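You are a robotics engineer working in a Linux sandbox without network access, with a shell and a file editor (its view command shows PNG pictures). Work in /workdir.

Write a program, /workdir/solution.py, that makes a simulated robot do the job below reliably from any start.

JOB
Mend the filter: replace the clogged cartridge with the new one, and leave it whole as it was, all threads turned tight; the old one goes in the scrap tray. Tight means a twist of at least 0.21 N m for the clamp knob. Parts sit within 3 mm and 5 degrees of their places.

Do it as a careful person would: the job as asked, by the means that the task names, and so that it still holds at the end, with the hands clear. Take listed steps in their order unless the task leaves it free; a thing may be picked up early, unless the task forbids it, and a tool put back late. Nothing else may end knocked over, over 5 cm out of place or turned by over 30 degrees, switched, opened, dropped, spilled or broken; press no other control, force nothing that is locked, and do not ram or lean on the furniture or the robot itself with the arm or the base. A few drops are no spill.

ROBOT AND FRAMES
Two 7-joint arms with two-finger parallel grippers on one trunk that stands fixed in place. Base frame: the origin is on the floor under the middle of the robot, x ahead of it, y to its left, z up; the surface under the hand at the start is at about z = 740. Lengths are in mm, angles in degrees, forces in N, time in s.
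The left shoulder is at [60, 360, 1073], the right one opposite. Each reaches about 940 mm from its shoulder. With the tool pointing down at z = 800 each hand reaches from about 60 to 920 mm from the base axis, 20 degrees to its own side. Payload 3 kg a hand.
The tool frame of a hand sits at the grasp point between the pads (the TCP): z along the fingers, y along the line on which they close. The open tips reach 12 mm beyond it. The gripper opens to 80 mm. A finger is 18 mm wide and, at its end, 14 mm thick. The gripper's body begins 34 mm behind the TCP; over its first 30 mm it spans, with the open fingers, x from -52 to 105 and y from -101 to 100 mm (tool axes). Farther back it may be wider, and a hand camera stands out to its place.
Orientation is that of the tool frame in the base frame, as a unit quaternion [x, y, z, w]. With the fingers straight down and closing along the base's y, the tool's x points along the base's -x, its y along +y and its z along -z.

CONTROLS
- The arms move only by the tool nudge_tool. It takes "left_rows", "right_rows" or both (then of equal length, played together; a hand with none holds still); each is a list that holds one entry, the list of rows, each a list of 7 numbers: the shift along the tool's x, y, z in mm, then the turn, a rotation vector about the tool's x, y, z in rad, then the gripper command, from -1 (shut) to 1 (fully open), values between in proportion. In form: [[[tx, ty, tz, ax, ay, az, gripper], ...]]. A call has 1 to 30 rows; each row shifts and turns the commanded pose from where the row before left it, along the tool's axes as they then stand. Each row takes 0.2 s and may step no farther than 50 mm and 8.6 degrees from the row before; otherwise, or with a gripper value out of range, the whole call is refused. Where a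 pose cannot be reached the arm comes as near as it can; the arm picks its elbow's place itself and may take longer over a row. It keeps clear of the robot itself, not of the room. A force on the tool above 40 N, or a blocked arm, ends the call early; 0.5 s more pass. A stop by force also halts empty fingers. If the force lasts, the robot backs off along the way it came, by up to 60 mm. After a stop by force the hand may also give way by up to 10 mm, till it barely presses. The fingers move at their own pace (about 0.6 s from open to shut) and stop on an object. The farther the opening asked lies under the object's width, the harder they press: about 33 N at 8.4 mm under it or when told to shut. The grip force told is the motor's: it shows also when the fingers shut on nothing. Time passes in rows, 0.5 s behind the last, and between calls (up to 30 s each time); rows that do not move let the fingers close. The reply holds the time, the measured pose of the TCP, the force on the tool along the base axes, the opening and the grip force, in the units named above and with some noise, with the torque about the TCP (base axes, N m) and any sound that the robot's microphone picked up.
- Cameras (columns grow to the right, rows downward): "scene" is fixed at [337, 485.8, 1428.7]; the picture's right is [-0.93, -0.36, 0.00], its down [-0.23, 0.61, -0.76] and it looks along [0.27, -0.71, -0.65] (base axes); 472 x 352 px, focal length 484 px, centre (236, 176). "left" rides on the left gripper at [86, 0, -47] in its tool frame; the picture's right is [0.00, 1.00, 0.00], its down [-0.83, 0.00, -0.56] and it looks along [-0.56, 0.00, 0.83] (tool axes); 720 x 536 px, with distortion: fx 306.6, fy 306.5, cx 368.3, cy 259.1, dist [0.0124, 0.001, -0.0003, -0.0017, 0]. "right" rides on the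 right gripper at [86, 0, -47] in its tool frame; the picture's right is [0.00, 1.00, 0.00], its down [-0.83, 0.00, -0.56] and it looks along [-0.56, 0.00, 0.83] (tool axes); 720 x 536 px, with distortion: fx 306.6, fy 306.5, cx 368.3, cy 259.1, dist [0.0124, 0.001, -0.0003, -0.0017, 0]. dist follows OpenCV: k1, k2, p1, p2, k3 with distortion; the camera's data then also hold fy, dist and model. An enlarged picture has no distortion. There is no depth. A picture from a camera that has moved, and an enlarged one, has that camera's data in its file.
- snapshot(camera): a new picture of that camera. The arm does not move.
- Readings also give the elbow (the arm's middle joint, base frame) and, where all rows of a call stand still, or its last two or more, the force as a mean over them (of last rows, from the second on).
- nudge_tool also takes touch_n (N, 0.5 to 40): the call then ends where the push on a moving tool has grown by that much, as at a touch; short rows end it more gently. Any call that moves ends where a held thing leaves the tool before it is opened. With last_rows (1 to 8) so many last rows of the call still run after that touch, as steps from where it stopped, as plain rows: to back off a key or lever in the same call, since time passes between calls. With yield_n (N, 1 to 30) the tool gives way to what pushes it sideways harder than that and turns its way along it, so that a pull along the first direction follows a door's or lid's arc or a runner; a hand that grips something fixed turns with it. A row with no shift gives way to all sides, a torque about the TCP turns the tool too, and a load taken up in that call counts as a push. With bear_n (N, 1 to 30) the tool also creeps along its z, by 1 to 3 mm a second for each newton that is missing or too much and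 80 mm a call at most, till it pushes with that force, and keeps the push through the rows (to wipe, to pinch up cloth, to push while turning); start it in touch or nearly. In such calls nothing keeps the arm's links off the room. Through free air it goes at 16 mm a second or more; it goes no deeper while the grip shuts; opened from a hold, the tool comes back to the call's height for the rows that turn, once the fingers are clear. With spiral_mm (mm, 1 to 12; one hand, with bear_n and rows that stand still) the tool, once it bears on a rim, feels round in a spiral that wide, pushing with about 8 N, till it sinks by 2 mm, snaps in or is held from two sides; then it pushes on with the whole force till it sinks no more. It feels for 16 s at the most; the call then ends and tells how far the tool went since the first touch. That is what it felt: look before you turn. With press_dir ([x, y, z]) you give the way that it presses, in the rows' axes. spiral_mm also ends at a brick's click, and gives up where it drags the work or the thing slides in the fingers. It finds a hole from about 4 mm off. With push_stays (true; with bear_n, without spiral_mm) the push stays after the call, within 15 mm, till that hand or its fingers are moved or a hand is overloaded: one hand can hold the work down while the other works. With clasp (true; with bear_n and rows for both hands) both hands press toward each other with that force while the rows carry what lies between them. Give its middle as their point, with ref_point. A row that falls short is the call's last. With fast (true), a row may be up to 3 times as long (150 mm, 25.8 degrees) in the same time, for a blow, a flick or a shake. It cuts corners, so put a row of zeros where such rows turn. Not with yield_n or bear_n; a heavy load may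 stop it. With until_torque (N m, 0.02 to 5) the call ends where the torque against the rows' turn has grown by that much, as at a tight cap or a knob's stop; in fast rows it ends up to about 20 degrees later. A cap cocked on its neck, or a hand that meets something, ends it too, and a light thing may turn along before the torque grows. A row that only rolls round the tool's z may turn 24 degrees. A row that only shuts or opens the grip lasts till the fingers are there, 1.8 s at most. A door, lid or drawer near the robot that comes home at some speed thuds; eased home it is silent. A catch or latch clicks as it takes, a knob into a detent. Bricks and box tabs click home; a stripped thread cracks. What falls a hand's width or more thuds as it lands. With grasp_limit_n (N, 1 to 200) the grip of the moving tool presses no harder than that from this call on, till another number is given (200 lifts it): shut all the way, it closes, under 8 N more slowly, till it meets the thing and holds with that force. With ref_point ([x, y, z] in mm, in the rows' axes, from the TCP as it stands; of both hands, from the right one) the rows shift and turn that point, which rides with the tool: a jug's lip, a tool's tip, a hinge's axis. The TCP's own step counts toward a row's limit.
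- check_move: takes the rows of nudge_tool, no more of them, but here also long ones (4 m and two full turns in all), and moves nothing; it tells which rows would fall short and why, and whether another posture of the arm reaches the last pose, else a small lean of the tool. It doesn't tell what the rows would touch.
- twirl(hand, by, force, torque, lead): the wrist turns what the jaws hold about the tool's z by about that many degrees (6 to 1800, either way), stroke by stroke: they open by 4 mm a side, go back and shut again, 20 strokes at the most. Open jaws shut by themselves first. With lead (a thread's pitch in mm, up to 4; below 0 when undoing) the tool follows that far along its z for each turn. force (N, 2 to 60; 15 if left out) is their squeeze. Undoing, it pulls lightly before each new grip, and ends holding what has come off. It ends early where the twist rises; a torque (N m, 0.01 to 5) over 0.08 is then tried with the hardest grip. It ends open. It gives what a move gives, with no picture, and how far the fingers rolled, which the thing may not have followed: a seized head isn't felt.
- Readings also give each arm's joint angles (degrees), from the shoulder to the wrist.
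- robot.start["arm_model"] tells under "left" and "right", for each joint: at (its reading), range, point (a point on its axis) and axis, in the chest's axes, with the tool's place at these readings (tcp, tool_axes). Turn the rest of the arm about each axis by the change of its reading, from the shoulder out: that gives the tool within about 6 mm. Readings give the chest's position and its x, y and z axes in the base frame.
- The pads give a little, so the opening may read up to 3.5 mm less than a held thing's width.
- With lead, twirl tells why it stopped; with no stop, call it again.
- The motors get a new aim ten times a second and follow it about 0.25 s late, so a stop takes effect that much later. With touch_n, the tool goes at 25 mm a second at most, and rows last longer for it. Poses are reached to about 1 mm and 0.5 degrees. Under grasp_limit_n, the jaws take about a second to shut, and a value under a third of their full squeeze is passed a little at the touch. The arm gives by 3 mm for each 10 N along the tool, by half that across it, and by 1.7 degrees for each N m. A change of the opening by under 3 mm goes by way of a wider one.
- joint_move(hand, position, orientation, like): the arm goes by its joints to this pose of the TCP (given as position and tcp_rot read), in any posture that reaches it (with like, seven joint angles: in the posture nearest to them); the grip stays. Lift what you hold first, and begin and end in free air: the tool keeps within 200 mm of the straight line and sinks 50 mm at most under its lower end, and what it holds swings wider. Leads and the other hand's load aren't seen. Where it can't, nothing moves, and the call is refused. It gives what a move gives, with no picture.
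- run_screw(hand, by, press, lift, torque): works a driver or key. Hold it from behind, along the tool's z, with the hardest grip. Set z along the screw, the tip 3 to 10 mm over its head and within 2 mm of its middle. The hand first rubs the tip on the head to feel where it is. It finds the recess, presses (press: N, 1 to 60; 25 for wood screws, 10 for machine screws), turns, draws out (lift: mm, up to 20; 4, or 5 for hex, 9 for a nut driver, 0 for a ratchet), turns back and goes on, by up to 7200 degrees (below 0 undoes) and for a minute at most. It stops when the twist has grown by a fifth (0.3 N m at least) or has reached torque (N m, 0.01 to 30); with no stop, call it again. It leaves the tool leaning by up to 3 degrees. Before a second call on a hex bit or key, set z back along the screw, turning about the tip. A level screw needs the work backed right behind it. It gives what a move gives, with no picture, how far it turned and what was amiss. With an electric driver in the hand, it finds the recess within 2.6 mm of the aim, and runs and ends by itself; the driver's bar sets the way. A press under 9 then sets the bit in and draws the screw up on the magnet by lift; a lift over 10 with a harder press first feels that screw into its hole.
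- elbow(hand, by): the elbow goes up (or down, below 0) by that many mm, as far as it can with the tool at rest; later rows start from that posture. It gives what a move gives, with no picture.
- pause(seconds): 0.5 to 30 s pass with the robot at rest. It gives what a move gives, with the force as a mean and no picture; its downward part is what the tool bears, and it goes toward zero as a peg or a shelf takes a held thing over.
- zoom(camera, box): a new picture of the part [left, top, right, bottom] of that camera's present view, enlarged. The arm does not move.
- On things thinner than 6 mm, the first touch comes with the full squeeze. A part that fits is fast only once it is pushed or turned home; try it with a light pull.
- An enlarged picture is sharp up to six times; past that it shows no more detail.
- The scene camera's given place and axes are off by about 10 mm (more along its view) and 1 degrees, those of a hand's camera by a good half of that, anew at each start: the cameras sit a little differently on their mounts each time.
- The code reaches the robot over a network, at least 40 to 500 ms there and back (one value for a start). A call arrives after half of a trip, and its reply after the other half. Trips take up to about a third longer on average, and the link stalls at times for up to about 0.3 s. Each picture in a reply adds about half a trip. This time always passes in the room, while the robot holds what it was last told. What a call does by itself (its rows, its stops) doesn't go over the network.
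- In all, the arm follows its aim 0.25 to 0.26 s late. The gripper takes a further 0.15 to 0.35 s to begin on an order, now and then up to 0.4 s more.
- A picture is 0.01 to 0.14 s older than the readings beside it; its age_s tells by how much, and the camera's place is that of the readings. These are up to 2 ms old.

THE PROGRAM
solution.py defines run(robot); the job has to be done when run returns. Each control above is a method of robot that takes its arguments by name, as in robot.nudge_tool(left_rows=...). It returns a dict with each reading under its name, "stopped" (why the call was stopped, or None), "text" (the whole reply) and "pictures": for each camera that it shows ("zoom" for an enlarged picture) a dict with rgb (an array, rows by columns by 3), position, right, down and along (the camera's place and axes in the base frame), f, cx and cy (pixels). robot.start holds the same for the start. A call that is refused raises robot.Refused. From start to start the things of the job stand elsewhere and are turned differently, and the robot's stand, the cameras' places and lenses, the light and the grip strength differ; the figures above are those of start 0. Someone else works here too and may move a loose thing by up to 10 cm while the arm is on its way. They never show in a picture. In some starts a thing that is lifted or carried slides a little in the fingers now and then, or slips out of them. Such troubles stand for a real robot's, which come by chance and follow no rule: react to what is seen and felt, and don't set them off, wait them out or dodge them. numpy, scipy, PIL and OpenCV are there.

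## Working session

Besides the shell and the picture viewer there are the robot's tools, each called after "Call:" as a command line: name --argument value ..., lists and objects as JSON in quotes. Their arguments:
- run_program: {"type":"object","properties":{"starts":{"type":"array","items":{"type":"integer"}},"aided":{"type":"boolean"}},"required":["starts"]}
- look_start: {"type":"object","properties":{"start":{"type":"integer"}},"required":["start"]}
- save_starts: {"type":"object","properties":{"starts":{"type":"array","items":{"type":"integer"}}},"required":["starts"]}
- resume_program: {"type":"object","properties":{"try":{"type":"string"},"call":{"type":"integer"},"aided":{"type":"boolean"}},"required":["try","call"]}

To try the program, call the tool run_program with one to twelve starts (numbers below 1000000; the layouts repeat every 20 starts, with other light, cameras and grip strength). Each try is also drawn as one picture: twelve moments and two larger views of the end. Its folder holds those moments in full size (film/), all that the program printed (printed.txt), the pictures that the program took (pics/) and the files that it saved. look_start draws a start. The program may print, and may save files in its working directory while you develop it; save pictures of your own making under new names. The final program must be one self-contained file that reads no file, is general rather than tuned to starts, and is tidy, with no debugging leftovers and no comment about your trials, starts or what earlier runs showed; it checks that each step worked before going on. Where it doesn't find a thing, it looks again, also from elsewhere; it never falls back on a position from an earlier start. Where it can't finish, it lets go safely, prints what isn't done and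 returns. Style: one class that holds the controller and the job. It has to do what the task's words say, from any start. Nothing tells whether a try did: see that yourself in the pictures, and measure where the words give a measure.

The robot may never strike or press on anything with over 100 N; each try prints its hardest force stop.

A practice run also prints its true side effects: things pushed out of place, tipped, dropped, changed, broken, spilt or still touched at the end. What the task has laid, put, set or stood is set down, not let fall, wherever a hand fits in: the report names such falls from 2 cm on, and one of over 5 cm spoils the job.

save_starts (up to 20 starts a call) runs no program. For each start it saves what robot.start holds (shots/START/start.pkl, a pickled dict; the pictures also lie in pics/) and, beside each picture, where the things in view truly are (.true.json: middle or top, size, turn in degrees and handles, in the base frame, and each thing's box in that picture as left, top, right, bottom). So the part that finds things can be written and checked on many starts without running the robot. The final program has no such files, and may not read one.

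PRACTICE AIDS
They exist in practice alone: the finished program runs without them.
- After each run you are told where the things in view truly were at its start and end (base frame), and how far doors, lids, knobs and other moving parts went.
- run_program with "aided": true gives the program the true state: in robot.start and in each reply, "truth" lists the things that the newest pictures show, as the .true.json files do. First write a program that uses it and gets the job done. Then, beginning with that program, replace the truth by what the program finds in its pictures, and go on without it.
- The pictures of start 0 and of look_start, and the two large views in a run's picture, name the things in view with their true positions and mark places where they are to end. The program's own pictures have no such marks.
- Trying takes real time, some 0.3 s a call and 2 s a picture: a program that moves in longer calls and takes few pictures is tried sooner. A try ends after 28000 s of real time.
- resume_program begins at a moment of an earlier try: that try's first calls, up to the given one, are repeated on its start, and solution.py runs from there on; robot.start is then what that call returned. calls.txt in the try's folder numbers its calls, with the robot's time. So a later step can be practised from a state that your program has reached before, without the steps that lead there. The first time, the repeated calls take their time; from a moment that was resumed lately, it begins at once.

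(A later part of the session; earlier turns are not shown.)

View /workdir/dev/m.png

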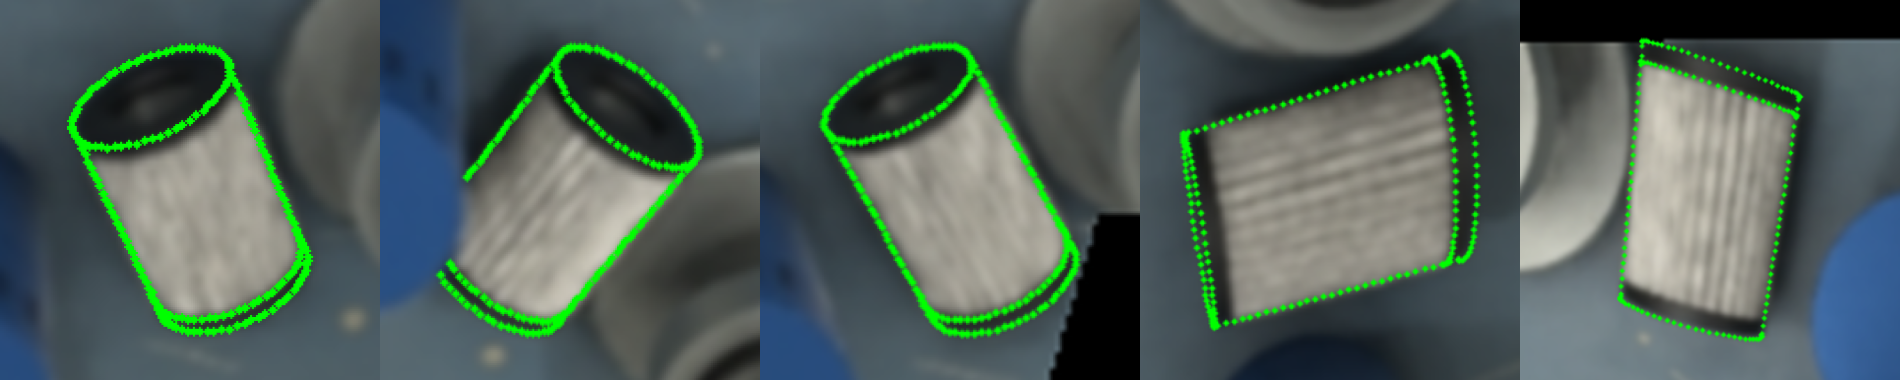

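```bash
cd /workdir; wc -l dev/final.py dev/wrap.py; sed -n 1,420p dev/final.py
```

```text
 1267 dev/final.py
   67 dev/wrap.py
 1334 total
"""Mend the oil mist filter: swap its clogged cartridge for the new one.

Knob, hood, plate and cartridge come off the filter's rod one by one and go back in the
opposite order. The filter stands loose, so one hand holds it while the other turns the knob.
Parts are found by their colours and measured by fitting their outlines to the pictures of
the hand cameras. Lengths are in mm, angles in degrees, forces in N, torques in N m.
"""

import contextlib
import itertools

import cv2
import numpy as np
from scipy import ndimage
from scipy.optimize import least_squares
from scipy.spatial.transform import Rotation

SIDE = {"left": 1, "right": -1}
UP = np.array([0.0, 0.0, 1.0])
TABLE = 740.0
REACH = 770.0                   # from the shoulder to the wrist, seen from above
WRIST = 207.0                   # behind the TCP
CLEAR = TABLE + 185.0           # fingertips and loads pass over the filter at this height
HIGH = TABLE + 295.0            # and over everything else at this one
PITCH, STROKE = 1.0, 240.0      # of the rod's thread, and of the wrist
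TIGHT = 0.36
TRIES = 8                       # for each step
TRAY_HALF, TRAY_FLOOR, TRAY_RIM = 60.0, 4.0, 28.0

# Every part is round about its own z, which starts at its foot.
#   solids: (radius, from, to)         rims: sharp edges (radius, height[, depth of six lobes])
#   seat: its foot's height on the filter, entry: the height from which it is a close fit
#   grip: the TCP's height over its foot, width: what the jaws read on it
#   lies: the tilts at which it can come to lie, holds: (height, width) of grips on it then
CARTRIDGE = dict(solids=[(20.6, 0, 60)], rims=[(20.8, 0), (20.8, 55.6), (20.9, 60), (12, 60)],
                 seat=55, entry=70, grip=67, width=40.5,
                 lies=[90], holds=[(42, 40), (30, 40), (18, 40), (54, 40), (6, 40)])
PARTS = {
    "base": dict(solids=[(44.4, 0, 6.5), (19.5, 6.5, 40), (32.8, 40, 54), (24.5, 54, 62),
                         (3, 62, 154)],
                 rims=[(44.3, 0), (44.5, 6.5), (32.6, 40), (32.8, 54), (24.6, 55), (24.5, 62),
                       (2.8, 154)],
                 seat=0, width=65, colours=["grey"]),
    "old": dict(CARTRIDGE, colours=["brown", "grey"]),
    "new": dict(CARTRIDGE, colours=["grey"]),
    "plate": dict(solids=[(21.4, 0, 3.7), (9, 3.7, 22)],
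                  rims=[(21.3, 0), (21.4, 3.7), (9, 4), (9, 22), (3.5, 22)],
                  seat=115, entry=159, grip=20, width=17.5, colours=["brass"],
                  lies=[125, 180], holds=[(2, 43)]),
    "hood": dict(solids=[(29, 0, 88)], rims=[(29, 0), (29, 88), (3.6, 88)],
                 seat=55, entry=75, grip=73, width=57, colours=["blue"],
                 lies=[90], holds=[(74, 57), (44, 57), (14, 57), (82, 57), (6, 57)]),
    "knob": dict(solids=[(9, 0, 15), (15.2, 15, 27.5)],
                 rims=[(8.8, 0), (16.4, 15.5, 1), (16.5, 26.2, 1), (14.6, 28, 1)],
                 seat=143, entry=159, grip=24, width=32.5, colours=["black"],
                 lies=[64, 90, 180], holds=[(21, 32.5)]),
}
THREAD = 6.0                    # the loose knob rests this far over its seat

# Bounds on the logarithms of brightness, blue over red and green over both, less the bench's.
COLOURS = {
    "bench": ((-0.8, -0.14, -0.06), (0.45, 0.16, 0.06)),
    "grey": ((-9, -0.5, -0.09), (9, -0.1, 0.06)),
    "black": ((-9, -0.5, -0.09), (-0.15, -0.06, 0.06)),
    "blue": ((-9, 0.2, -0.15), (9, 9, 0.15)),
    "brass": ((-9, -9, 0.08), (9, -0.5, 9)),
    "brown": ((-9, -9, -0.4), (-0.3, -0.4, 0.25)),
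    "red": ((-1.0, -9, -9), (9, -0.45, -0.14)),
}

# Poses (x, y, z, yaw, tilt) of the left hand; those of the right are their mirror images.
REST = (420, 400, 1150, 0, 0)
LOOKOUTS = [(480, 170, 1120, 0, 0), (560, 60, 1070, 55, 0), (500, 130, 1090, -5, -25),
            (560, 230, 1080, -80, 15), (620, 120, 1060, -140, 0)]
HOLD_TILT = -82.0               # of the hand that holds the base
TILTS = (-50.0, 30.0)           # as far as a hand can lean just over the bench

CELL = 5.0
GRID = np.stack(np.meshgrid(np.arange(200, 1000, CELL), np.arange(-700, 700, CELL), [0.0],
                            indexing="ij"), axis=-1)[:, :, 0]


class FilterMender:
    """A step that goes wrong raises RuntimeError; the hands then let go and it is tried anew."""

    def __init__(self, robot):
        self.robot = robot
        self.state = robot.start
        self.aim = {hand: self.pose(hand) for hand in SIDE}
        self.opening = {hand: 80.0 for hand in SIDE}
        self.mounting = {hand: np.zeros(6) for hand in SIDE}
        self.bench_tone = {hand: np.zeros(3) for hand in SIDE}
        self.bench = self.room = None   # maps: distance to the bench's edge, to foreign things
        self.tray = None                # its middle and axes
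        self.things = {}                # name: foot and axes
        self.stack = []                 # the parts on the filter, from below
        self.hand = "left"              # the hand at work
        self.held = None                # name, foot and axes in the tool's frame
        self.astray = set()             # things that have yet to be seen in their places
        self.helper = None              # the hand at the base and its way back
        self.tried_holds = []

    # ------------------------------------------------------------------ geometry

    @staticmethod
    def unit(vectors):
        return vectors / (np.linalg.norm(vectors, axis=-1, keepdims=True) + 1e-12)

    @staticmethod
    def apart(points, point):
        """Distances as seen from above."""
        return np.linalg.norm(points[..., :2] - point[:2], axis=-1)

    @staticmethod
    def level(bearing):
        """Level unit vectors at these bearings."""
        angle = np.radians(bearing)
        return np.stack([np.cos(angle), np.sin(angle), np.zeros_like(angle)], axis=-1)

    @staticmethod
    def turn(vector):
        return Rotation.from_rotvec(vector, degrees=True).as_matrix()

    @staticmethod
    def frame(yaw, tilt=0.0):
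        """Tool axes: the fingers lean by tilt toward the bearing yaw, away from the camera."""
        return Rotation.from_euler("ZY", [yaw, 180 - tilt], degrees=True).as_matrix()

    @staticmethod
    def angles(axes):
        return np.degrees([np.arctan2(-axes[0, 1], axes[1, 1]),
                           np.arctan2(-axes[2, 0], -axes[2, 2])])

    @staticmethod
    def azimuth(hand, point):
        return np.degrees(np.arctan2(point[1] - SIDE[hand] * 360, point[0] - 60))

    @staticmethod
    def reaches(hand, point):
        return np.hypot(point[0] - 60, point[1] - SIDE[hand] * 360) < REACH

    @staticmethod
    def other(hand):
        return "right" if hand == "left" else "left"

    @staticmethod
    def upright(axes):
        return axes[2, 2] > 0.9

    @staticmethod
    def sag(name, axes):
        """How far a part that is turned like this reaches down from its foot."""
        return max(radius * np.hypot(*axes[:2, 2]) - height * axes[2, 2]
                   for radius, height, *_ in PARTS[name]["rims"])

    def middle_yaw(self, hand, point, tilt=0.0):
        """The yaw at which the wrist is in the middle of its range."""
        return self.azimuth(hand, point) + SIDE[hand] * (120 if tilt < -60 else -45)

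    # ------------------------------------------------------------------ arms

    def call(self, name, **arguments):
        try:
            reply = getattr(self.robot, name)(**arguments)
        except self.robot.Refused as refusal:
            raise RuntimeError(f"{name} was refused: {refusal}") from refusal
        if "left_position" in reply:
            self.state = reply
        return reply

    def read(self, hand, name):
        return np.array(self.state[f"{hand}_{name}"], float)

    def pose(self, hand):
        axes = Rotation.from_quat(self.read(hand, "tcp_rot")).as_matrix()
        return self.read(hand, "position"), axes

    def play(self, hand, rows, **options):
        """Run rows of shift, turn and opening. Tell whether a touch or a twist ended them."""
        for first in range(0, len(rows), 30):
            batch = np.array(rows[first:first + 30], float)
            self.opening[hand] = batch[-1, 6]
            batch[:, 6] = np.clip(batch[:, 6] / 40 - 1, -1, 1)
            reply = self.call("nudge_tool", **{hand + "_rows": [batch.tolist()]}, **options)
            point, axes = self.aim[hand]
            for row in batch:
                point, axes = point + axes @ row[:3], axes @ self.turn(np.degrees(row[3:6]))
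            self.aim[hand] = point, axes
            stopped, short = reply["stopped"], "out of reach" in reply["text"]
            if stopped or short or "bear_n" in options:
                self.aim[hand] = self.pose(hand)
            if short:
                raise RuntimeError(f"the {hand} hand can't reach")
            if stopped and "asked" not in stopped:
                raise RuntimeError(f"the {hand} hand was stopped: {stopped}")
            if stopped:
                return True
        return False

    def waypoints(self, hand, start, end, step, turn):
        """Poses (x, y, z, yaw, tilt) from start to end that keep the wrist within its range."""
        ends = np.array([start, end], float)
        for pose in ends:
            middle = self.middle_yaw(hand, pose, pose[4])
            pose[3] = middle + (pose[3] - middle + 180) % 360 - 180
        way = ends[1] - ends[0]
        count = max(np.linalg.norm(way[:3]) / step, np.linalg.norm(way[3:]) / turn)
        return np.linspace(*ends, int(count) + 2)[1:]

    def rows(self, hand, poses):
        (point, axes), rows = self.aim[hand], []
        for pose in poses:
            turned = self.frame(*pose[3:])
            rows.append(np.r_[axes.T @ (pose[:3] - point),
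                              Rotation.from_matrix(axes.T @ turned).as_rotvec(),
                              self.opening[hand]])
            point, axes = pose[:3], turned
        return rows

    def aimed(self, hand):
        return np.r_[self.aim[hand][0], self.angles(self.aim[hand][1])]

    def move(self, hand, pose, step=40.0, **options):
        """Go straight to a point or a pose. Tell whether a touch ended the move."""
        if np.linalg.norm(self.aim[hand][0] - self.pose(hand)[0]) > 7:
            self.aim[hand] = self.pose(hand)
        start = self.aimed(hand)
        poses = self.waypoints(hand, start, np.r_[pose, start[len(pose):]], step, 7.5)
        return self.play(hand, self.rows(hand, [*poses, poses[-1], poses[-1]]), **options)

    def feel(self, hand, pose, step=5.0):
        """Move slowly where nothing ought to be in the way."""
        touched = self.move(hand, pose, step, touch_n=4)
        if touched and np.linalg.norm(self.pose(hand)[0] - pose[:3]) > 2.5:
            raise RuntimeError(f"something is in the {hand} hand's way")

    def over(self, hand, height):
        return np.r_[self.aim[hand][0][:2], height]

    def settle(self, hand, point, tolerance=0.35):
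        """Correct the aim till the tool truly stands over the point."""
        for _ in range(5):
            error = point - self.pose(hand)[0]
            if np.hypot(*error[:2]) < tolerance:
                break
            self.move(hand, self.aim[hand][0] + error * [0.8, 0.8, 0.5], step=3)

    def jaws(self, hand, opening):
        self.play(hand, [np.r_[np.zeros(6), min(opening, 80)]])

    def grip(self, hand, name, width=None):
        self.jaws(hand, 0)
        if abs(self.read(hand, "width") - (width or PARTS[name]["width"])) > 4:
            raise RuntimeError(f"the {hand} hand missed the {name}")

    def roll(self, angle, step, opening=0.0, lead=0.0):
        """Rows that turn the tool about its z, clockwise as seen from behind."""
        count = int(abs(angle) / step) + 1
        return [[0, 0, lead * angle / 360 / count, 0, 0, np.radians(angle / count), opening]] * count

    def go_high(self, hand, pose):
        """Go to one of the poses over the whole bench."""
        pose = np.array(pose) * [1, SIDE[hand], 1, SIDE[hand], 1]
        if self.aim[hand][0][2] < HIGH:
            self.move(hand, self.over(hand, HIGH + 25))
        if np.abs(self.aimed(hand) - pose).max() > 5:
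            self.move(hand, pose)

    def work_with(self, hand):
        self.go_high(self.other(hand), REST)
        self.hand = hand

    def travel(self, point, yaw, tilt=0.0):
        """Rise, and cross to above the point at the lowest height that clears everything."""
        hand, step = self.hand, 20 if self.held else 40
        start, body = self.aimed(hand), self.body(self.read(hand, "width"))
        lowest = CLEAR + max(12, np.linalg.norm(self.held[1]) if self.held else 0)
        lowest += max(abs(tilt), abs(start[4])) / 3
        for height in np.arange(max(lowest, start[2]), 1250, 20):
            way = self.waypoints(hand, [*start[:2], height, *start[3:]],
                                 [*point[:2], height, yaw, tilt], 30, 20)
            if all(self.clearance(body, pose) > 8 for pose in way[:-1]):
                break
        if height > start[2] + 1:
            self.move(hand, self.over(hand, height), step)
        self.move(hand, [*point[:2], height, yaw, tilt], step)
        if height > lowest + 1:
            self.move(hand, self.over(hand, lowest), step)

    # ------------------------------------------------------------------ pictures

    def snap(self, hand):
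        picture = self.call("snapshot", camera=hand)["pictures"][hand]
        axes = np.c_[picture["right"], picture["down"], picture["along"]]
        # OpenCV puts the middles of pixels on whole numbers.
        lens = np.array([[picture["f"], 0, picture["cx"] - 0.5],
                         [0, picture.get("fy", picture["f"]), picture["cy"] - 0.5], [0, 0, 1]])
        return dict(hand=hand, tool=self.pose(hand), width=self.read(hand, "width"),
                    eye=np.array(picture["position"], float),
                    axes=Rotation.from_matrix(axes).as_matrix(), lens=lens,
                    dist=np.array(picture.get("dist", np.zeros(5)), float),
                    rgb=np.array(picture["rgb"], np.uint8))

    def develop(self, shot):
        """A view from the camera's true place: no distortion, and the gripper blanked out."""
        mounting, lens, rgb = self.mounting[shot["hand"]], shot["lens"], shot["rgb"]
        view = dict(hand=shot["hand"], lens=lens, eye=shot["eye"] + shot["axes"] @ mounting[:3],
                    axes=shot["axes"] @ self.turn(mounting[3:]))
        pieces = [[(x, y, -33) for x in (-22, 22) for y in (-101, 101)]]
        for side, corners in itertools.product((-1, 1), (
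                [(0, 13), (16, 13), (0, -11), (24, -11)],
                [(5, -11), (24, -11), (18, -34), (46, -34)])):
            pieces.append([(x, side * (shot["width"] / 2 + out), z)
                           for x in (-10.5, 10.5) for out, z in corners])
        gripper = np.zeros(rgb.shape[:2], np.uint8)
        for piece in pieces:
            pixels = self.project(view, shot["tool"][0] + piece @ shot["tool"][1].T)
            cv2.fillConvexPoly(gripper, cv2.convexHull(pixels.astype(np.int32)), 1)
        red, green, blue = cv2.split(np.log(np.float32(cv2.medianBlur(rgb, 5)) + 8))
        images = dict(rgb=cv2.GaussianBlur(np.float32(rgb), (0, 0), 0.7),
                      tone=cv2.merge([(red + green + blue) / 3, blue - red,
                                      green - (red + blue) / 2]))
        maps = cv2.initUndistortRectifyMap(lens, shot["dist"], None, lens, rgb.shape[1::-1],
                                           cv2.CV_32FC1)
        for key, image in images.items():
            view[key] = cv2.remap(image, *maps, cv2.INTER_LINEAR, borderValue=(np.nan,) * 3)
            view[key][gripper > 0] = np.nan
        return view

    def look(self, hand):
        """Take a view; what the hand holds is measured in it."""
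        view = self.develop(self.snap(hand))
        if self.held and hand == self.hand:
            self.measure_load(view)
        return view

    @staticmethod
    def project(view, points):
        seen = (points - view["eye"]) @ view["axes"]
        flat = seen[..., :2] / np.maximum(seen[..., 2:], 1e-3)
        return flat * view["lens"].diagonal()[:2] + view["lens"][:2, 2]

    @staticmethod
    def sample(image, pixels):
        """The image's values at these places; NaN outside it."""
        flat = np.clip(pixels.reshape(-1, 2), -9, 9999).astype(np.float32)
        block = np.pad(flat, ((0, 1000 - len(flat) % 1000), (0, 0))).reshape(-1, 1000, 2)
        values = cv2.remap(image, block, None, cv2.INTER_LINEAR, borderValue=(np.nan,) * 3)
        return values.reshape(-1, 3)[:len(flat)].reshape(*pixels.shape[:-1], 3)

    def votes(self, views, points, colours):
        """For each point: in how many views it has one of the colours, and in how many it shows."""
        hits, shown = np.zeros((2, *points.shape[:-1]))
        for view in views:
            tone = self.sample(view["tone"], self.project(view, points))
            tone -= self.bench_tone[view["hand"]]
            hits += np.any([((tone > COLOURS[colour][0]) & (tone < COLOURS[colour][1])).all(-1)
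                            for colour in colours], axis=0)
            shown += np.isfinite(tone[..., 0])
        return hits, shown

    def calibrate(self, shots):
        """Find how the cameras truly sit: rays to the same feature have to meet."""
        sift = cv2.SIFT_create(2500, contrastThreshold=0.015, enable_precise_upscale=True)
        features = {}
        for index, shot in enumerate(shots):
            keys, marks = sift.detectAndCompute(cv2.cvtColor(shot["rgb"], cv2.COLOR_RGB2GRAY), None)
            if len(keys) > 10:
                pixels = np.array([[key.pt] for key in keys])
                flat = cv2.undistortPoints(pixels, shot["lens"], shot["dist"])[:, 0]
                features[index] = (self.unit(np.c_[flat, np.ones(len(flat))]),
                                   np.sqrt(marks / marks.sum(1, keepdims=True)))
        pairs, rays = [], []
        for i, j in itertools.combinations(features, 2):
            likeness = features[i][1] @ features[j][1].T
            match = likeness.argmax(1)
            second, best = np.partition(likeness, -2, axis=1)[:, -2:].T
            sure = (likeness.argmax(0)[match] == np.arange(len(match))) & (1 - best < 0.7 * (1 - second))
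            pairs += [(i, j)] * sure.sum()
            rays += list(np.stack([features[i][0][sure], features[j][0][match[sure]]], axis=1))
        if len(pairs) < 200:
            raise RuntimeError("the pictures show too little to calibrate the cameras")
        pairs, rays = np.array(pairs), np.array(rays)
        camera = [list(SIDE).index(shot["hand"]) for shot in shots]
        eyes, axes = (np.array([shot[key] for shot in shots]) for key in ("eye", "axes"))

        def misses(mountings):
            """By how many pixels the rays miss each other, and whether at a likely distance."""
            each = mountings.reshape(2, 6)[camera]
            eye = eyes + np.einsum("nij,nj->ni", axes, each[:, :3])
            a, b = np.einsum("nkij,nkj->kni", (axes @ self.turn(each[:, 3:]))[pairs], rays)
            line, normal = eye[pairs[:, 1]] - eye[pairs[:, 0]], np.cross(a, b)
            across = np.array([np.cross(line, a), np.cross(line, b)])
            depth = (across * normal).sum(2) / ((normal ** 2).sum(1) + 1e-12)
            miss = (line * normal).sum(1) / np.sqrt((across ** 2).sum((0, 2)) + 1e-12)
            return miss * shots[0]["lens"][0, 0], ((depth > 120) & (depth < 1200)).all(0)

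        mountings = np.zeros(12)
        for gate in (12, 4, 1.5, 1):
            miss, likely = misses(mountings)
            used = likely & (np.abs(miss) < gate)
            if used.sum() < 150:
                raise RuntimeError("the pictures don't agree")
            mountings = least_squares(lambda x, used=used: misses(x)[0][used], mountings,
                                      loss="cauchy", f_scale=gate / 4).x
        self.mounting = dict(zip(SIDE, mountings.reshape(2, 6)))

    # ------------------------------------------------------------------ outlines

    def outline(self, name, foot, axes, eye):
        """Points along a part's rims and flanks as seen from the eye, with their tangents."""
        x, y, _ = (eye - foot) @ axes
        points, tangents = [], []
        for radius, height, *lobes in PARTS[name]["rims"]:
            bearings = np.linspace(0, 360, max(16, int(radius * np.pi)), endpoint=False)
            radii = radius + sum(lobes) * np.cos(np.radians(6 * bearings))
            rim = radii[:, None] * self.level(bearings) + height * UP
            points.append(rim)
            tangents.append(self.unit(np.roll(rim, -1, 0) - np.roll(rim, 1, 0)))
        for radius, low, high in PARTS[name]["solids"][:1 if name == "knob" else None]:
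```

```bash
cd /workdir; sed -n 420,850p dev/final.py
```

```text
        for radius, low, high in PARTS[name]["solids"][:1 if name == "knob" else None]:
            if np.hypot(x, y) > radius:
                heights = np.arange(low + 1, high, 2)[:, None]
                for side in (-1, 1):
                    bearing = np.arctan2(y, x) + side * np.arccos(radius / np.hypot(x, y))
                    points.append(radius * self.level(np.degrees(bearing)) + heights * UP)
                    tangents.append(np.tile(UP, (len(heights), 1)))
        return foot + np.vstack(points) @ axes.T, np.vstack(tangents) @ axes.T

    @staticmethod
    def hidden(points, eye, things):
        behind = np.zeros(len(points), bool)
        for name, (foot, axes) in things.items():
            start, ray = (points - foot) @ axes, (eye - points) @ axes + 1e-9
            nearest = -(start * ray)[:, :2].sum(1) / (ray[:, :2] ** 2).sum(1)
            for radius, low, high in PARTS[name]["solids"]:
                faces = (np.array([[low + 0.3], [high - 0.3]]) - start[:, 2]) / ray[:, 2]
                enter, leave = np.sort(np.clip(faces, 0, 1), axis=0)
                passing = start + np.clip(nearest, enter, leave)[:, None] * ray
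                behind |= (leave > enter) & (np.hypot(*passing[:, :2].T) < radius - 0.3)
        return behind

    def edges(self, view, group, moves, pivot, reach):
        """Across each visible outline point: the pixels that each move shifts it by, and the
        picture's contrast at each pixel within reach."""
        points, tangents = map(np.vstack, zip(*[self.outline(name, *pose, view["eye"])
                                                for name, pose in group.items()]))
        pixels = self.project(view, points)
        shown = np.isfinite(self.sample(view["rgb"], pixels)[:, 0])
        shown &= ~self.hidden(points, view["eye"], {**self.things, **group})
        points, tangents, pixels = points[shown], tangents[shown], pixels[shown]
        along = self.unit(self.project(view, points + 0.1 * tangents) - pixels)
        across = along[:, ::-1] * [1, -1]
        shifts = moves[:, None, :3] + np.cross(np.radians(moves[:, None, 3:]), points - pivot)
        slopes = ((self.project(view, points + shifts / 100) - pixels) * across).sum(2).T * 100
        lines = pixels[:, None] + np.arange(-reach - 1, reach + 2)[:, None] * across[:, None]
        lines = np.mean([self.sample(view["rgb"], lines + k * along[:, None])
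                         for k in range(-2, 3)], axis=0)
        light = np.nansum(lines, axis=(1, 2)) / (np.isfinite(lines).sum((1, 2)) + 1) + 10
        contrast = np.linalg.norm(lines[:, 2:] - lines[:, :-2], axis=2) / light[:, None]
        return slopes, np.nan_to_num(contrast)

    @staticmethod
    def moves(shift=(0, 0, 0), turn=(0, 0, 0), axes=np.eye(3)):
        """The ways in which a fit may shift and turn a thing, each as far as it may go."""
        both = np.diag([*shift, *turn]) @ np.kron(np.eye(2), axes.T)
        return both[both.any(axis=1)]

    def fit(self, views, group, moves):
        """Move a group of parts till their outlines lie on edges: first the best of a grid of
        moves, then least squares. Give the group and the share of its outline that is borne out."""
        foot, axes = next(iter(group.values()))
        pivot, amounts = foot + 20 * axes[:, 2], np.zeros(len(moves))

        def moved():
            shift, turn = (amounts @ moves)[:3], self.turn((amounts @ moves)[3:])
            return {name: (pivot + shift + turn @ (foot - pivot), turn @ axes)
                    for name, (foot, axes) in group.items()}

        def measure(reach):
            slopes, contrast = map(np.vstack, zip(*[
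                self.edges(view, moved(), moves, pivot + (amounts @ moves)[:3], reach)
                for view in views]))
            peaks = contrast == ndimage.maximum_filter1d(contrast, 3, axis=1)
            return slopes, contrast, peaks * contrast / (contrast + 0.12)

        count = {1: 41, 2: 31, 3: 15, 6: 5}.get(len(moves), 7)
        grid = np.array(list(itertools.product(np.linspace(-1, 1, count), repeat=len(moves))))
        slopes = measure(1)[0]
        for span in (1.0, 0.3):
            if len(slopes) < 30:
                return group, 0.0
            size = span * np.percentile(np.linalg.norm(slopes, axis=1), 80)
            reach, slack = int(min(1.3 * size + 4, 120)), max(1.5, 2 * size / count)
            slopes, _, peaks = measure(reach)
            near = np.arange(-int(slack), int(slack) + 1)[None] / slack
            field = np.maximum(ndimage.grey_dilation(peaks, structure=-0.7 * near ** 2), 0)
            field = np.pad(field - field.mean(1, keepdims=True), ((0, 0), (1, 1)))
            some = np.arange(0, len(slopes), len(slopes) // 700 + 1)
            offsets = np.rint(span * grid @ slopes[some].T).astype(int)
            score = field[some, np.clip(offsets + reach + 1, 0, 2 * reach + 2)].sum(1)
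            score -= 0.02 * len(some) * ((amounts + span * grid) ** 2).sum(1)
            amounts = amounts + span * grid[score.argmax()]
        for slack in (1.5, 0.8, 0.6):
            slopes, contrast, peaks = measure(4)
            if len(slopes) < 30:
                return group, 0.0
            each = np.arange(len(slopes))
            best = (peaks[:, 1:-1] / (1 + np.arange(-3, 4) ** 2 / 4)).argmax(1) + 1
            before, top, after = (contrast[each, best + k] for k in (-1, 0, 1))
            bend = np.minimum(before - 2 * top + after, -1e-6)
            offsets = best - 4 + np.clip((before - after) / (2 * bend), -0.5, 0.5)
            change = np.zeros(len(moves))
            for _ in range(5):
                weights = peaks[each, best] ** 2 / (1 + ((offsets - slopes @ change) / slack) ** 2)
                change = np.linalg.solve((slopes.T * weights) @ slopes + 4 * np.eye(len(moves)),
                                         (slopes.T * weights) @ offsets - 4 * amounts)
            amounts = amounts + change
        borne_out = (np.abs(offsets - slopes @ change) < 1.2) & (peaks[each, best] > 0.4)
        return moved(), borne_out.mean()

    def insides(self, name, foot, axes):
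        """Points within a part."""
        points = [0.75 * radius * self.level(bearing) + (low + share * (high - low)) * UP
                  for radius, low, high in PARTS[name]["solids"][:3]
                  for share in (0.2, 0.8) for bearing in np.arange(0, 360, 45) + 40 * share]
        return foot + np.array(points) @ axes.T

    def match(self, views, group, moves, strict=False):
        """Fit a group and check its colours. Give the group, and its merit or 0 if it isn't there."""
        if list(group) == ["knob"]:
            foot, axes = group["knob"]
            moves = np.vstack([moves, self.moves(turn=(0, 0, 12), axes=axes)])
            fits = [self.fit(views, {"knob": (foot, axes @ self.turn(spin * UP))}, moves)
                    for spin in (0, 20, 40)]
            group, share = max(fits, key=lambda fit: fit[1])
        else:
            group, share = self.fit(views, group, moves)
        coloured = self.coloured(views, group, strict)
        if strict:
            there = share > (0.55 if "base" in group else 0.68) and coloured > 0.75
        else:
            there = share > (0.42 if coloured > 0.55 else 0.7)
        return group, share * (0.5 + coloured) * there

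    def coloured(self, views, group, whole):
        """The share of a group that has its colours; of what shows, or of most of the whole."""
        hits = shown = probes = 0
        for (name, pose), view in itertools.product(group.items(), views):
            points, others = self.insides(name, *pose), {**self.things, **group}
            del others[name]
            points = points[~self.hidden(points, view["eye"], others)]
            more = self.votes([view], points, PARTS[name]["colours"])
            hits, shown, probes = hits + more[0].sum(), shown + more[1].sum(), probes + len(points)
        return hits / max(shown, 8, 0.75 * whole * probes / len(views))

    # ------------------------------------------------------------------ finding things

    def floor(self, point):
        """The height on which a thing stands at this point."""
        inside = self.tray and np.abs((point - self.tray[0]) @ self.tray[1])[:2].max() < TRAY_HALF
        return TABLE + (TRAY_FLOOR if inside else 0)

    def blobs(self, views, group):
        """Where a group that is given at x = y = 0 would have its colours: (score, group) each."""
        names = ["hood"] if "hood" in group else group
        inside = np.vstack([self.insides(name, *group[name]) for name in names])
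        colours = {colour for name in names for colour in PARTS[name]["colours"]}
        radius = max(self.apart(self.insides(name, *group[name]), UP).max() for name in group)
        around = (1.3 * radius + 15) * self.level(np.arange(0, 360, 30)) + TABLE * UP
        if self.room is None:
            open_cells = self.bench > -70
        else:
            last_seen = self.things[next(iter(group))][0]
            open_cells = (self.bench > 5) & (self.apart(GRID, last_seen) < 400)
        for name, (foot, _) in self.things.items():
            if name not in group and name not in self.astray and foot[2] < TABLE + 50:
                open_cells &= self.apart(GRID, foot) > 25
        score = np.zeros(open_cells.shape)
        for points, hues, weight in ((inside, colours, 1.0), (around, ["bench", "red"], 0.5)):
            hits, shown = self.votes(views, GRID[open_cells][:, None] + points, hues)
            score[open_cells] += weight * hits.sum(1) / (shown.sum(1) + len(points) / 2)
        score = ndimage.gaussian_filter(score, 0.7)
        peaks = (score == ndimage.maximum_filter(score, 7)) & (score > 0.45)
        return [(value, {name: (foot + cell + (self.floor(cell) - TABLE) * UP, axes)
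                         for name, (foot, axes) in group.items()})
                for value, cell in zip(score[peaks], GRID[peaks])]

    def group(self, name):
        """A part, or the whole filter if the part is on it."""
        names = ["base", *self.stack] if name == "base" or name in self.stack else [name]
        return {each: self.things[each] for each in names}

    def note(self, name, fits):
        """Keep the best of these fits. Tell whether it shows the part at all."""
        group, merit = max(fits, key=lambda fit: fit[1], default=(None, 0))
        if merit:
            self.things.update(group)
            self.astray.discard(name)
        return merit > 0

    def detect(self, name, views):
        """Search the views for a part that stands, or for the filter. Tell whether it shows."""
        group = self.group(name)
        shift = TABLE * UP - next(iter(group.values()))[0]
        blobs = self.blobs(views, {each: (foot + shift, np.eye(3))
                                   for each, (foot, _) in group.items()})
        return self.note(name, [self.match(views, group, self.moves((14, 14, 0)), strict=True)
                                for _, group in sorted(blobs, key=lambda blob: -blob[0])[:6]])

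    def detect_fallen(self, name, views):
        """Search the views for a part that may stand, lie, lean or hang on the rod."""
        part, blobs = PARTS[name], []
        for tilt in (0, *part["lies"]):
            for bearing in range(0, 360, 30) if tilt % 180 else [0]:
                axes = self.turn(tilt * self.level(bearing))
                foot = (TABLE + self.sag(name, axes)) * UP
                foot -= axes[:, 2] * [1, 1, 0] * part["solids"][-1][2] / 2
                blobs += self.blobs(views, {name: (foot, axes)})
        guesses = [self.fit(views, group, self.moves((12, 12, 0), (0, 0, 20)))
                   for _, group in sorted(blobs, key=lambda blob: -blob[0])[:30]]
        for height in np.arange(part["seat"], 160, 12):
            group = {name: (self.things["base"][0] + height * UP, np.eye(3))}
            if self.coloured(views, group, True) > 0.5:
                guesses.append(self.fit(views, group, self.moves((14, 14, 7), (14, 14, 0))))
        fits = [self.match(views, group, self.moves((4, 4, 4), (12, 12, 0), group[name][1]), True)
                for group, _ in sorted(guesses, key=lambda guess: -guess[1])[:6]]
        if not self.note(name, fits):
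            return False
        foot, axes = self.things[name]
        if axes[2, 2] > 0.99 and abs(foot[2] - self.floor(foot)) < 4:
            self.things[name] = np.r_[foot[:2], self.floor(foot)], np.eye(3)
        return True

    def locate(self, name, views):
        """Find a part in the views, where it was or else round there. Tell whether it shows."""
        standing = self.upright(self.things[name][1])
        moves = self.moves((10, 10, 0), (0, 0, 0 if standing else 15))
        return (self.note(name, [self.match(views, self.group(name), moves)])
                or standing and self.detect(name, views))

    def locate_tray(self, views):
        hits, shown = self.votes(views, GRID + (TABLE + TRAY_RIM - 4) * UP, ["red"])
        red = ndimage.binary_closing((hits > shown / 2) & (self.bench > -90), iterations=2)
        labels, count = ndimage.label(ndimage.binary_opening(red))
        for label in range(1, count + 1):
            middle, sides, turn = cv2.minAreaRect(np.float32(GRID[labels == label][:, :2]))
            if np.abs(np.array(sides) + CELL - 2 * TRAY_HALF).max() < 22:
                self.tray = np.r_[middle, TABLE], self.turn(turn * UP)
                return True
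        return False

    def lookouts(self, hand):
        self.work_with(hand)
        for lookout in LOOKOUTS:
            self.go_high(hand, lookout)
            yield self.snap(hand)

    def search(self, name):
        """Look over the bench with one hand, and if need be with the other, for a thing."""
        for hand in (self.hand, self.other(self.hand)):
            views = [self.develop(shot) for shot in self.lookouts(hand)]
            for some in (views, views[:2], views[2:4], views[3:]):
                if (self.locate_tray(some) if name == "tray" else
                        self.detect(name, some) if name == "base" else
                        self.detect_fallen(name, some)):
                    return
        raise RuntimeError(f"the {name} is nowhere to be seen")

    def sight(self, name, hand):
        """Look at a part or the filter, and tell how far it is from where it was thought to be."""
        foot = self.things[name][0]
        if not self.locate(name, [self.look(hand)]):
            self.astray.add("base" if name in self.stack else name)
            raise RuntimeError(f"the {name} isn't where it was")
        return self.apart(self.things[name][0], foot)

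    def on_rod(self, name, height):
        """Look whether a part sits on the filter at this height, and note it in the stack if so."""
        view = self.look(self.hand)
        stack, self.stack = self.stack, [each for each in self.stack if each != name]
        self.things[name] = self.things["base"][0] + height * UP, np.eye(3)
        self.locate("base", [view])
        place = self.things["base"][0] + height * UP
        group, merit = self.match([view], {name: (place, np.eye(3))}, self.moves((3, 3, 4)))
        there = merit > 0 and np.abs(group[name][0] - place).max() < 2.5
        if there:
            self.things[name] = np.r_[group[name][0][:2], place[2]], group[name][1]
            self.astray.discard(name)
        self.stack = [*self.stack, name] if there else stack
        return there

    def measure_load(self, view):
        """Measure where the held part sits in the fingers, in which it may have slid."""
        name, foot, axes = self.held
        point, tool = self.pose(self.hand)
        group = {name: (point + tool @ foot, tool @ axes)}
        group, _ = self.fit([view], group, self.moves((0, 0, 28)))
        group, merit = self.match([view], group, self.moves((4, 3, 5), axes=tool))
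        if not merit:
            raise RuntimeError(f"the {name} doesn't sit in the fingers as it should")
        self.things.update(group)
        self.held = name, tool.T @ (group[name][0] - point), tool.T @ group[name][1]

    def survey(self):
        """Calibrate the cameras, find the filter, the cartridge and the tray, and map the bench."""
        shots = [shot for hand in SIDE for shot in self.lookouts(hand)]
        self.calibrate(shots)
        views = [self.develop(shot) for shot in shots]
        self.map_bench(views)
        self.stack, self.things = ["old", "plate", "hood", "knob"], {}
        for names in (["base", *self.stack], ["new"]):
            self.things.update({name: (PARTS[name]["seat"] * UP, np.eye(3)) for name in names})
            subsets = (views, views[5:], views[:5], *([view] for view in views))
            if not any(self.detect(names[0], some) for some in subsets):
                raise RuntimeError(f"the {names[0]} is nowhere to be seen")
        if not self.locate_tray(views):
            self.search("tray")
        self.map_room()

    # ------------------------------------------------------------------ room to move

    @staticmethod
    def distances(cells):
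        """Distance to the edge of a region, negative outside it."""
        return CELL * (ndimage.distance_transform_edt(cells) - ndimage.distance_transform_edt(~cells))

    @staticmethod
    def on_map(distances, points):
        index = np.rint((points[..., :2] - GRID[0, 0, :2]) / CELL).astype(int)
        index = np.clip(index, 0, np.array(distances.shape) - 1)
        return distances[index[..., 0], index[..., 1]]

    def map_bench(self, views):
        """Learn the bench's colour in each camera, and map where the bench lies bare."""
        top = GRID + TABLE * UP
        ahead = top[(np.abs(GRID[..., 0] - 570) < 90) & (np.abs(GRID[..., 1]) < 300)]
        for hand in SIDE:
            tones = np.vstack([self.sample(view["tone"], self.project(view, ahead))
                               for view in views if view["hand"] == hand])
            tones = tones[np.isfinite(tones[:, 0])]
            tone = np.median(tones, axis=0)
            for _ in range(5):
                unlike = np.linalg.norm((tones - tone) * [0.2, 1, 1], axis=1)
                tone = tones[unlike <= max(0.12, unlike.min())].mean(0)
            self.bench_tone[hand] = tone
        hits, shown = self.votes(views, top, ["bench"])
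        bare = ndimage.binary_closing((hits >= 2) & (hits > 0.3 * shown), iterations=2)
        labels, _ = ndimage.label(ndimage.binary_opening(bare, iterations=3))
        self.bench = self.distances(labels == np.bincount(labels.ravel(), labels.ravel() > 0).argmax())

    def map_room(self):
        """Add to the bench the places of the job's things, and the open air before it."""
        bare = (self.bench > 0) | (np.abs((GRID - self.tray[0]) @ self.tray[1])[..., :2].max(2) < 80)
        for name in ("base", "new"):
            bare |= self.apart(GRID, self.things[name][0]) < PARTS[name]["solids"][0][0] + 15
        bare = ndimage.binary_closing(bare, iterations=2)
        hull = np.zeros(bare.shape, np.uint8)
        cv2.fillConvexPoly(hull, cv2.convexHull(cv2.findNonZero(np.uint8(bare))), 1)
        front = hull.argmax(0)
        near = hull.any(0) & (front < np.median(front[hull.any(0)]) + 12)
        before = near & (np.arange(len(hull))[:, None] < front + 5)
        # Narrow bays are only things with the bench's colour on them.
        self.room = self.distances(self.distances(self.distances(bare | before) > 35) > -35)
        self.bench = self.distances(bare & (self.room > 0))

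    def body(self, opening):
        """Balls (x, y, z, radius) in the tool's frame that stand for the hand and the wrist."""
        balls = [(x, side * (opening / 2 + out), z, 0) for x in (-9, 9) for side in (-1, 1)
                 for out, z in ((0, 12), (14, 12), (22, -10), (40, -34))]
        for box in ([(-22, 22), (-101, 101), (-34, -34)], [(-32, 32), (-101, 101), (-112, -64)],
                    [(-53, -53), (-45, 45), (-89, -51)], [(73, 109), (-14, 14), (-80, -54)]):
            sides = [np.linspace(low, high, int((high - low) / 17 + 1.9)) for low, high in box]
            balls += [(*corner, 0) for corner in itertools.product(*sides)]
        return np.array(balls + [(0, 0, -125, 45), (0, 0, -165, 48), (0, 0, -WRIST, 55)])

    def clearance(self, body, pose, ignore=()):
        """The least distance from a body at this pose to the things on and about the bench."""
        points = pose[:3] + body[:, :3] @ self.frame(*pose[3:]).T
        square = np.abs((points - self.tray[0]) @ self.tray[1])[:, :2].max(1)
        gaps = [(np.abs(square - TRAY_HALF + 8) - 9, points[:, 2] - TABLE - TRAY_RIM)]
        for name, (foot, axes) in self.things.items():
            if name not in ignore and not (self.held and name == self.held[0]):
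                x, y, z = ((points - foot) @ axes).T
                gaps += [(np.hypot(x, y) - radius, np.maximum(low - z, z - high))
                         for radius, low, high in PARTS[name]["solids"]]
        gaps = np.array(gaps)
        known = np.linalg.norm(np.maximum(gaps, 0), axis=1) + np.minimum(gaps.max(1), 0)
        # Tall foreign things stand back from the edges of their feet and their tables.
        foreign = self.on_map(self.room, points) + np.clip((points[:, 2] - TABLE) / 3, 0, 60)
        foreign = np.maximum(foreign, points[:, 2] - HIGH + 20)
        return (np.minimum(known.min(0), foreign) - body[:, 3]).min()

    def room_at(self, body, pose, ignore=()):
        """The working hand's clearance at this pose; far below zero if the arm is too short."""
        wrist = pose[:3] - WRIST * self.frame(*pose[3:])[:, 2]
        return self.clearance(body, pose, ignore) - 100 * (not self.reaches(self.hand, wrist))

    def best_yaw(self, point, name, tilt=0.0):
        """The yaw with most room for a grip on the part at this point, and that room."""
        body, ignore = self.body(PARTS[name]["width"] + 18), [name]
        if self.on_filter(point):
            ignore += ["base", *self.stack]
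        middle = self.middle_yaw(self.hand, point)
        rooms = [(yaw, self.room_at(body, np.r_[point, yaw, tilt], ignore))
                 for yaw in middle + np.arange(-135, 136, 15)]
        return max(rooms, key=lambda room: min(room[1], 30) - 0.03 * abs(room[0]))

    def free_spot(self, name, hands, tilt=0.0, keep_off=()):
        """A roomy place near the filter that these hands reach, clear of the discs to keep off."""
        base, cells = self.things["base"][0], GRID[::3, ::3].reshape(-1, 3)
        room = np.minimum(self.on_map(self.bench, cells),
                          np.abs((cells - self.tray[0]) @ self.tray[1])[:, :2].max(1) - TRAY_HALF)
        discs = [(foot + height * axes[:, 2], radius)
                 for each, (foot, axes) in self.things.items() if each != name
                 for radius, *heights in PARTS[each]["solids"] for height in heights]
        for middle, radius in (*discs, *keep_off):
            room = np.minimum(room, self.apart(cells, middle) - radius)
        room -= max(solid[0] for solid in PARTS[name]["solids"])
        merit = np.minimum(room, 90 if tilt else 60) - 0.12 * self.apart(cells, base)
        usable = (room > 20) & np.all([self.reaches(hand, cells.T + [[15], [0], [0]])
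                                       for hand in hands], axis=0)
        if not usable.any():
            raise RuntimeError(f"there is no room to put the {name} down")
        order = np.argsort(-merit[usable])[:100:2]
        spots, height = cells[usable][order] + TABLE * UP, 20 if tilt else PARTS[name]["grip"]
        gaps = [self.best_yaw(spot + height * UP, name, tilt)[1] for spot in spots]
        return spots[np.argmax(merit[usable][order] + 2 * np.minimum(gaps, 25))]

    # ------------------------------------------------------------------ moving parts

    def on_filter(self, point):
        return self.apart(point, self.things["base"][0]) < 28

    def approach(self, name, goal=None):
        """Bring a hand over a part and look at it; if possible one that also reaches the goal."""
        for _ in range(5):
            foot, axes = self.things[name]
            hand = max(SIDE, key=lambda hand: (
                self.reaches(hand, foot), goal is None or self.reaches(hand, goal),
                hand == self.hand))
            self.work_with(hand)
            self.opening[hand] = min(80, PARTS[name]["width"] + 18)
            point = foot + PARTS[name]["grip"] * axes[:, 2]
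            self.travel(point, self.best_yaw(point, name)[0])
            if self.sight(name, hand) < 12:
                return
        raise RuntimeError(f"the {name} doesn't stand still")

    def caught(self, point):
        """Pull lightly on the gripped part, and go back to the point. Tell whether it is fast."""
```

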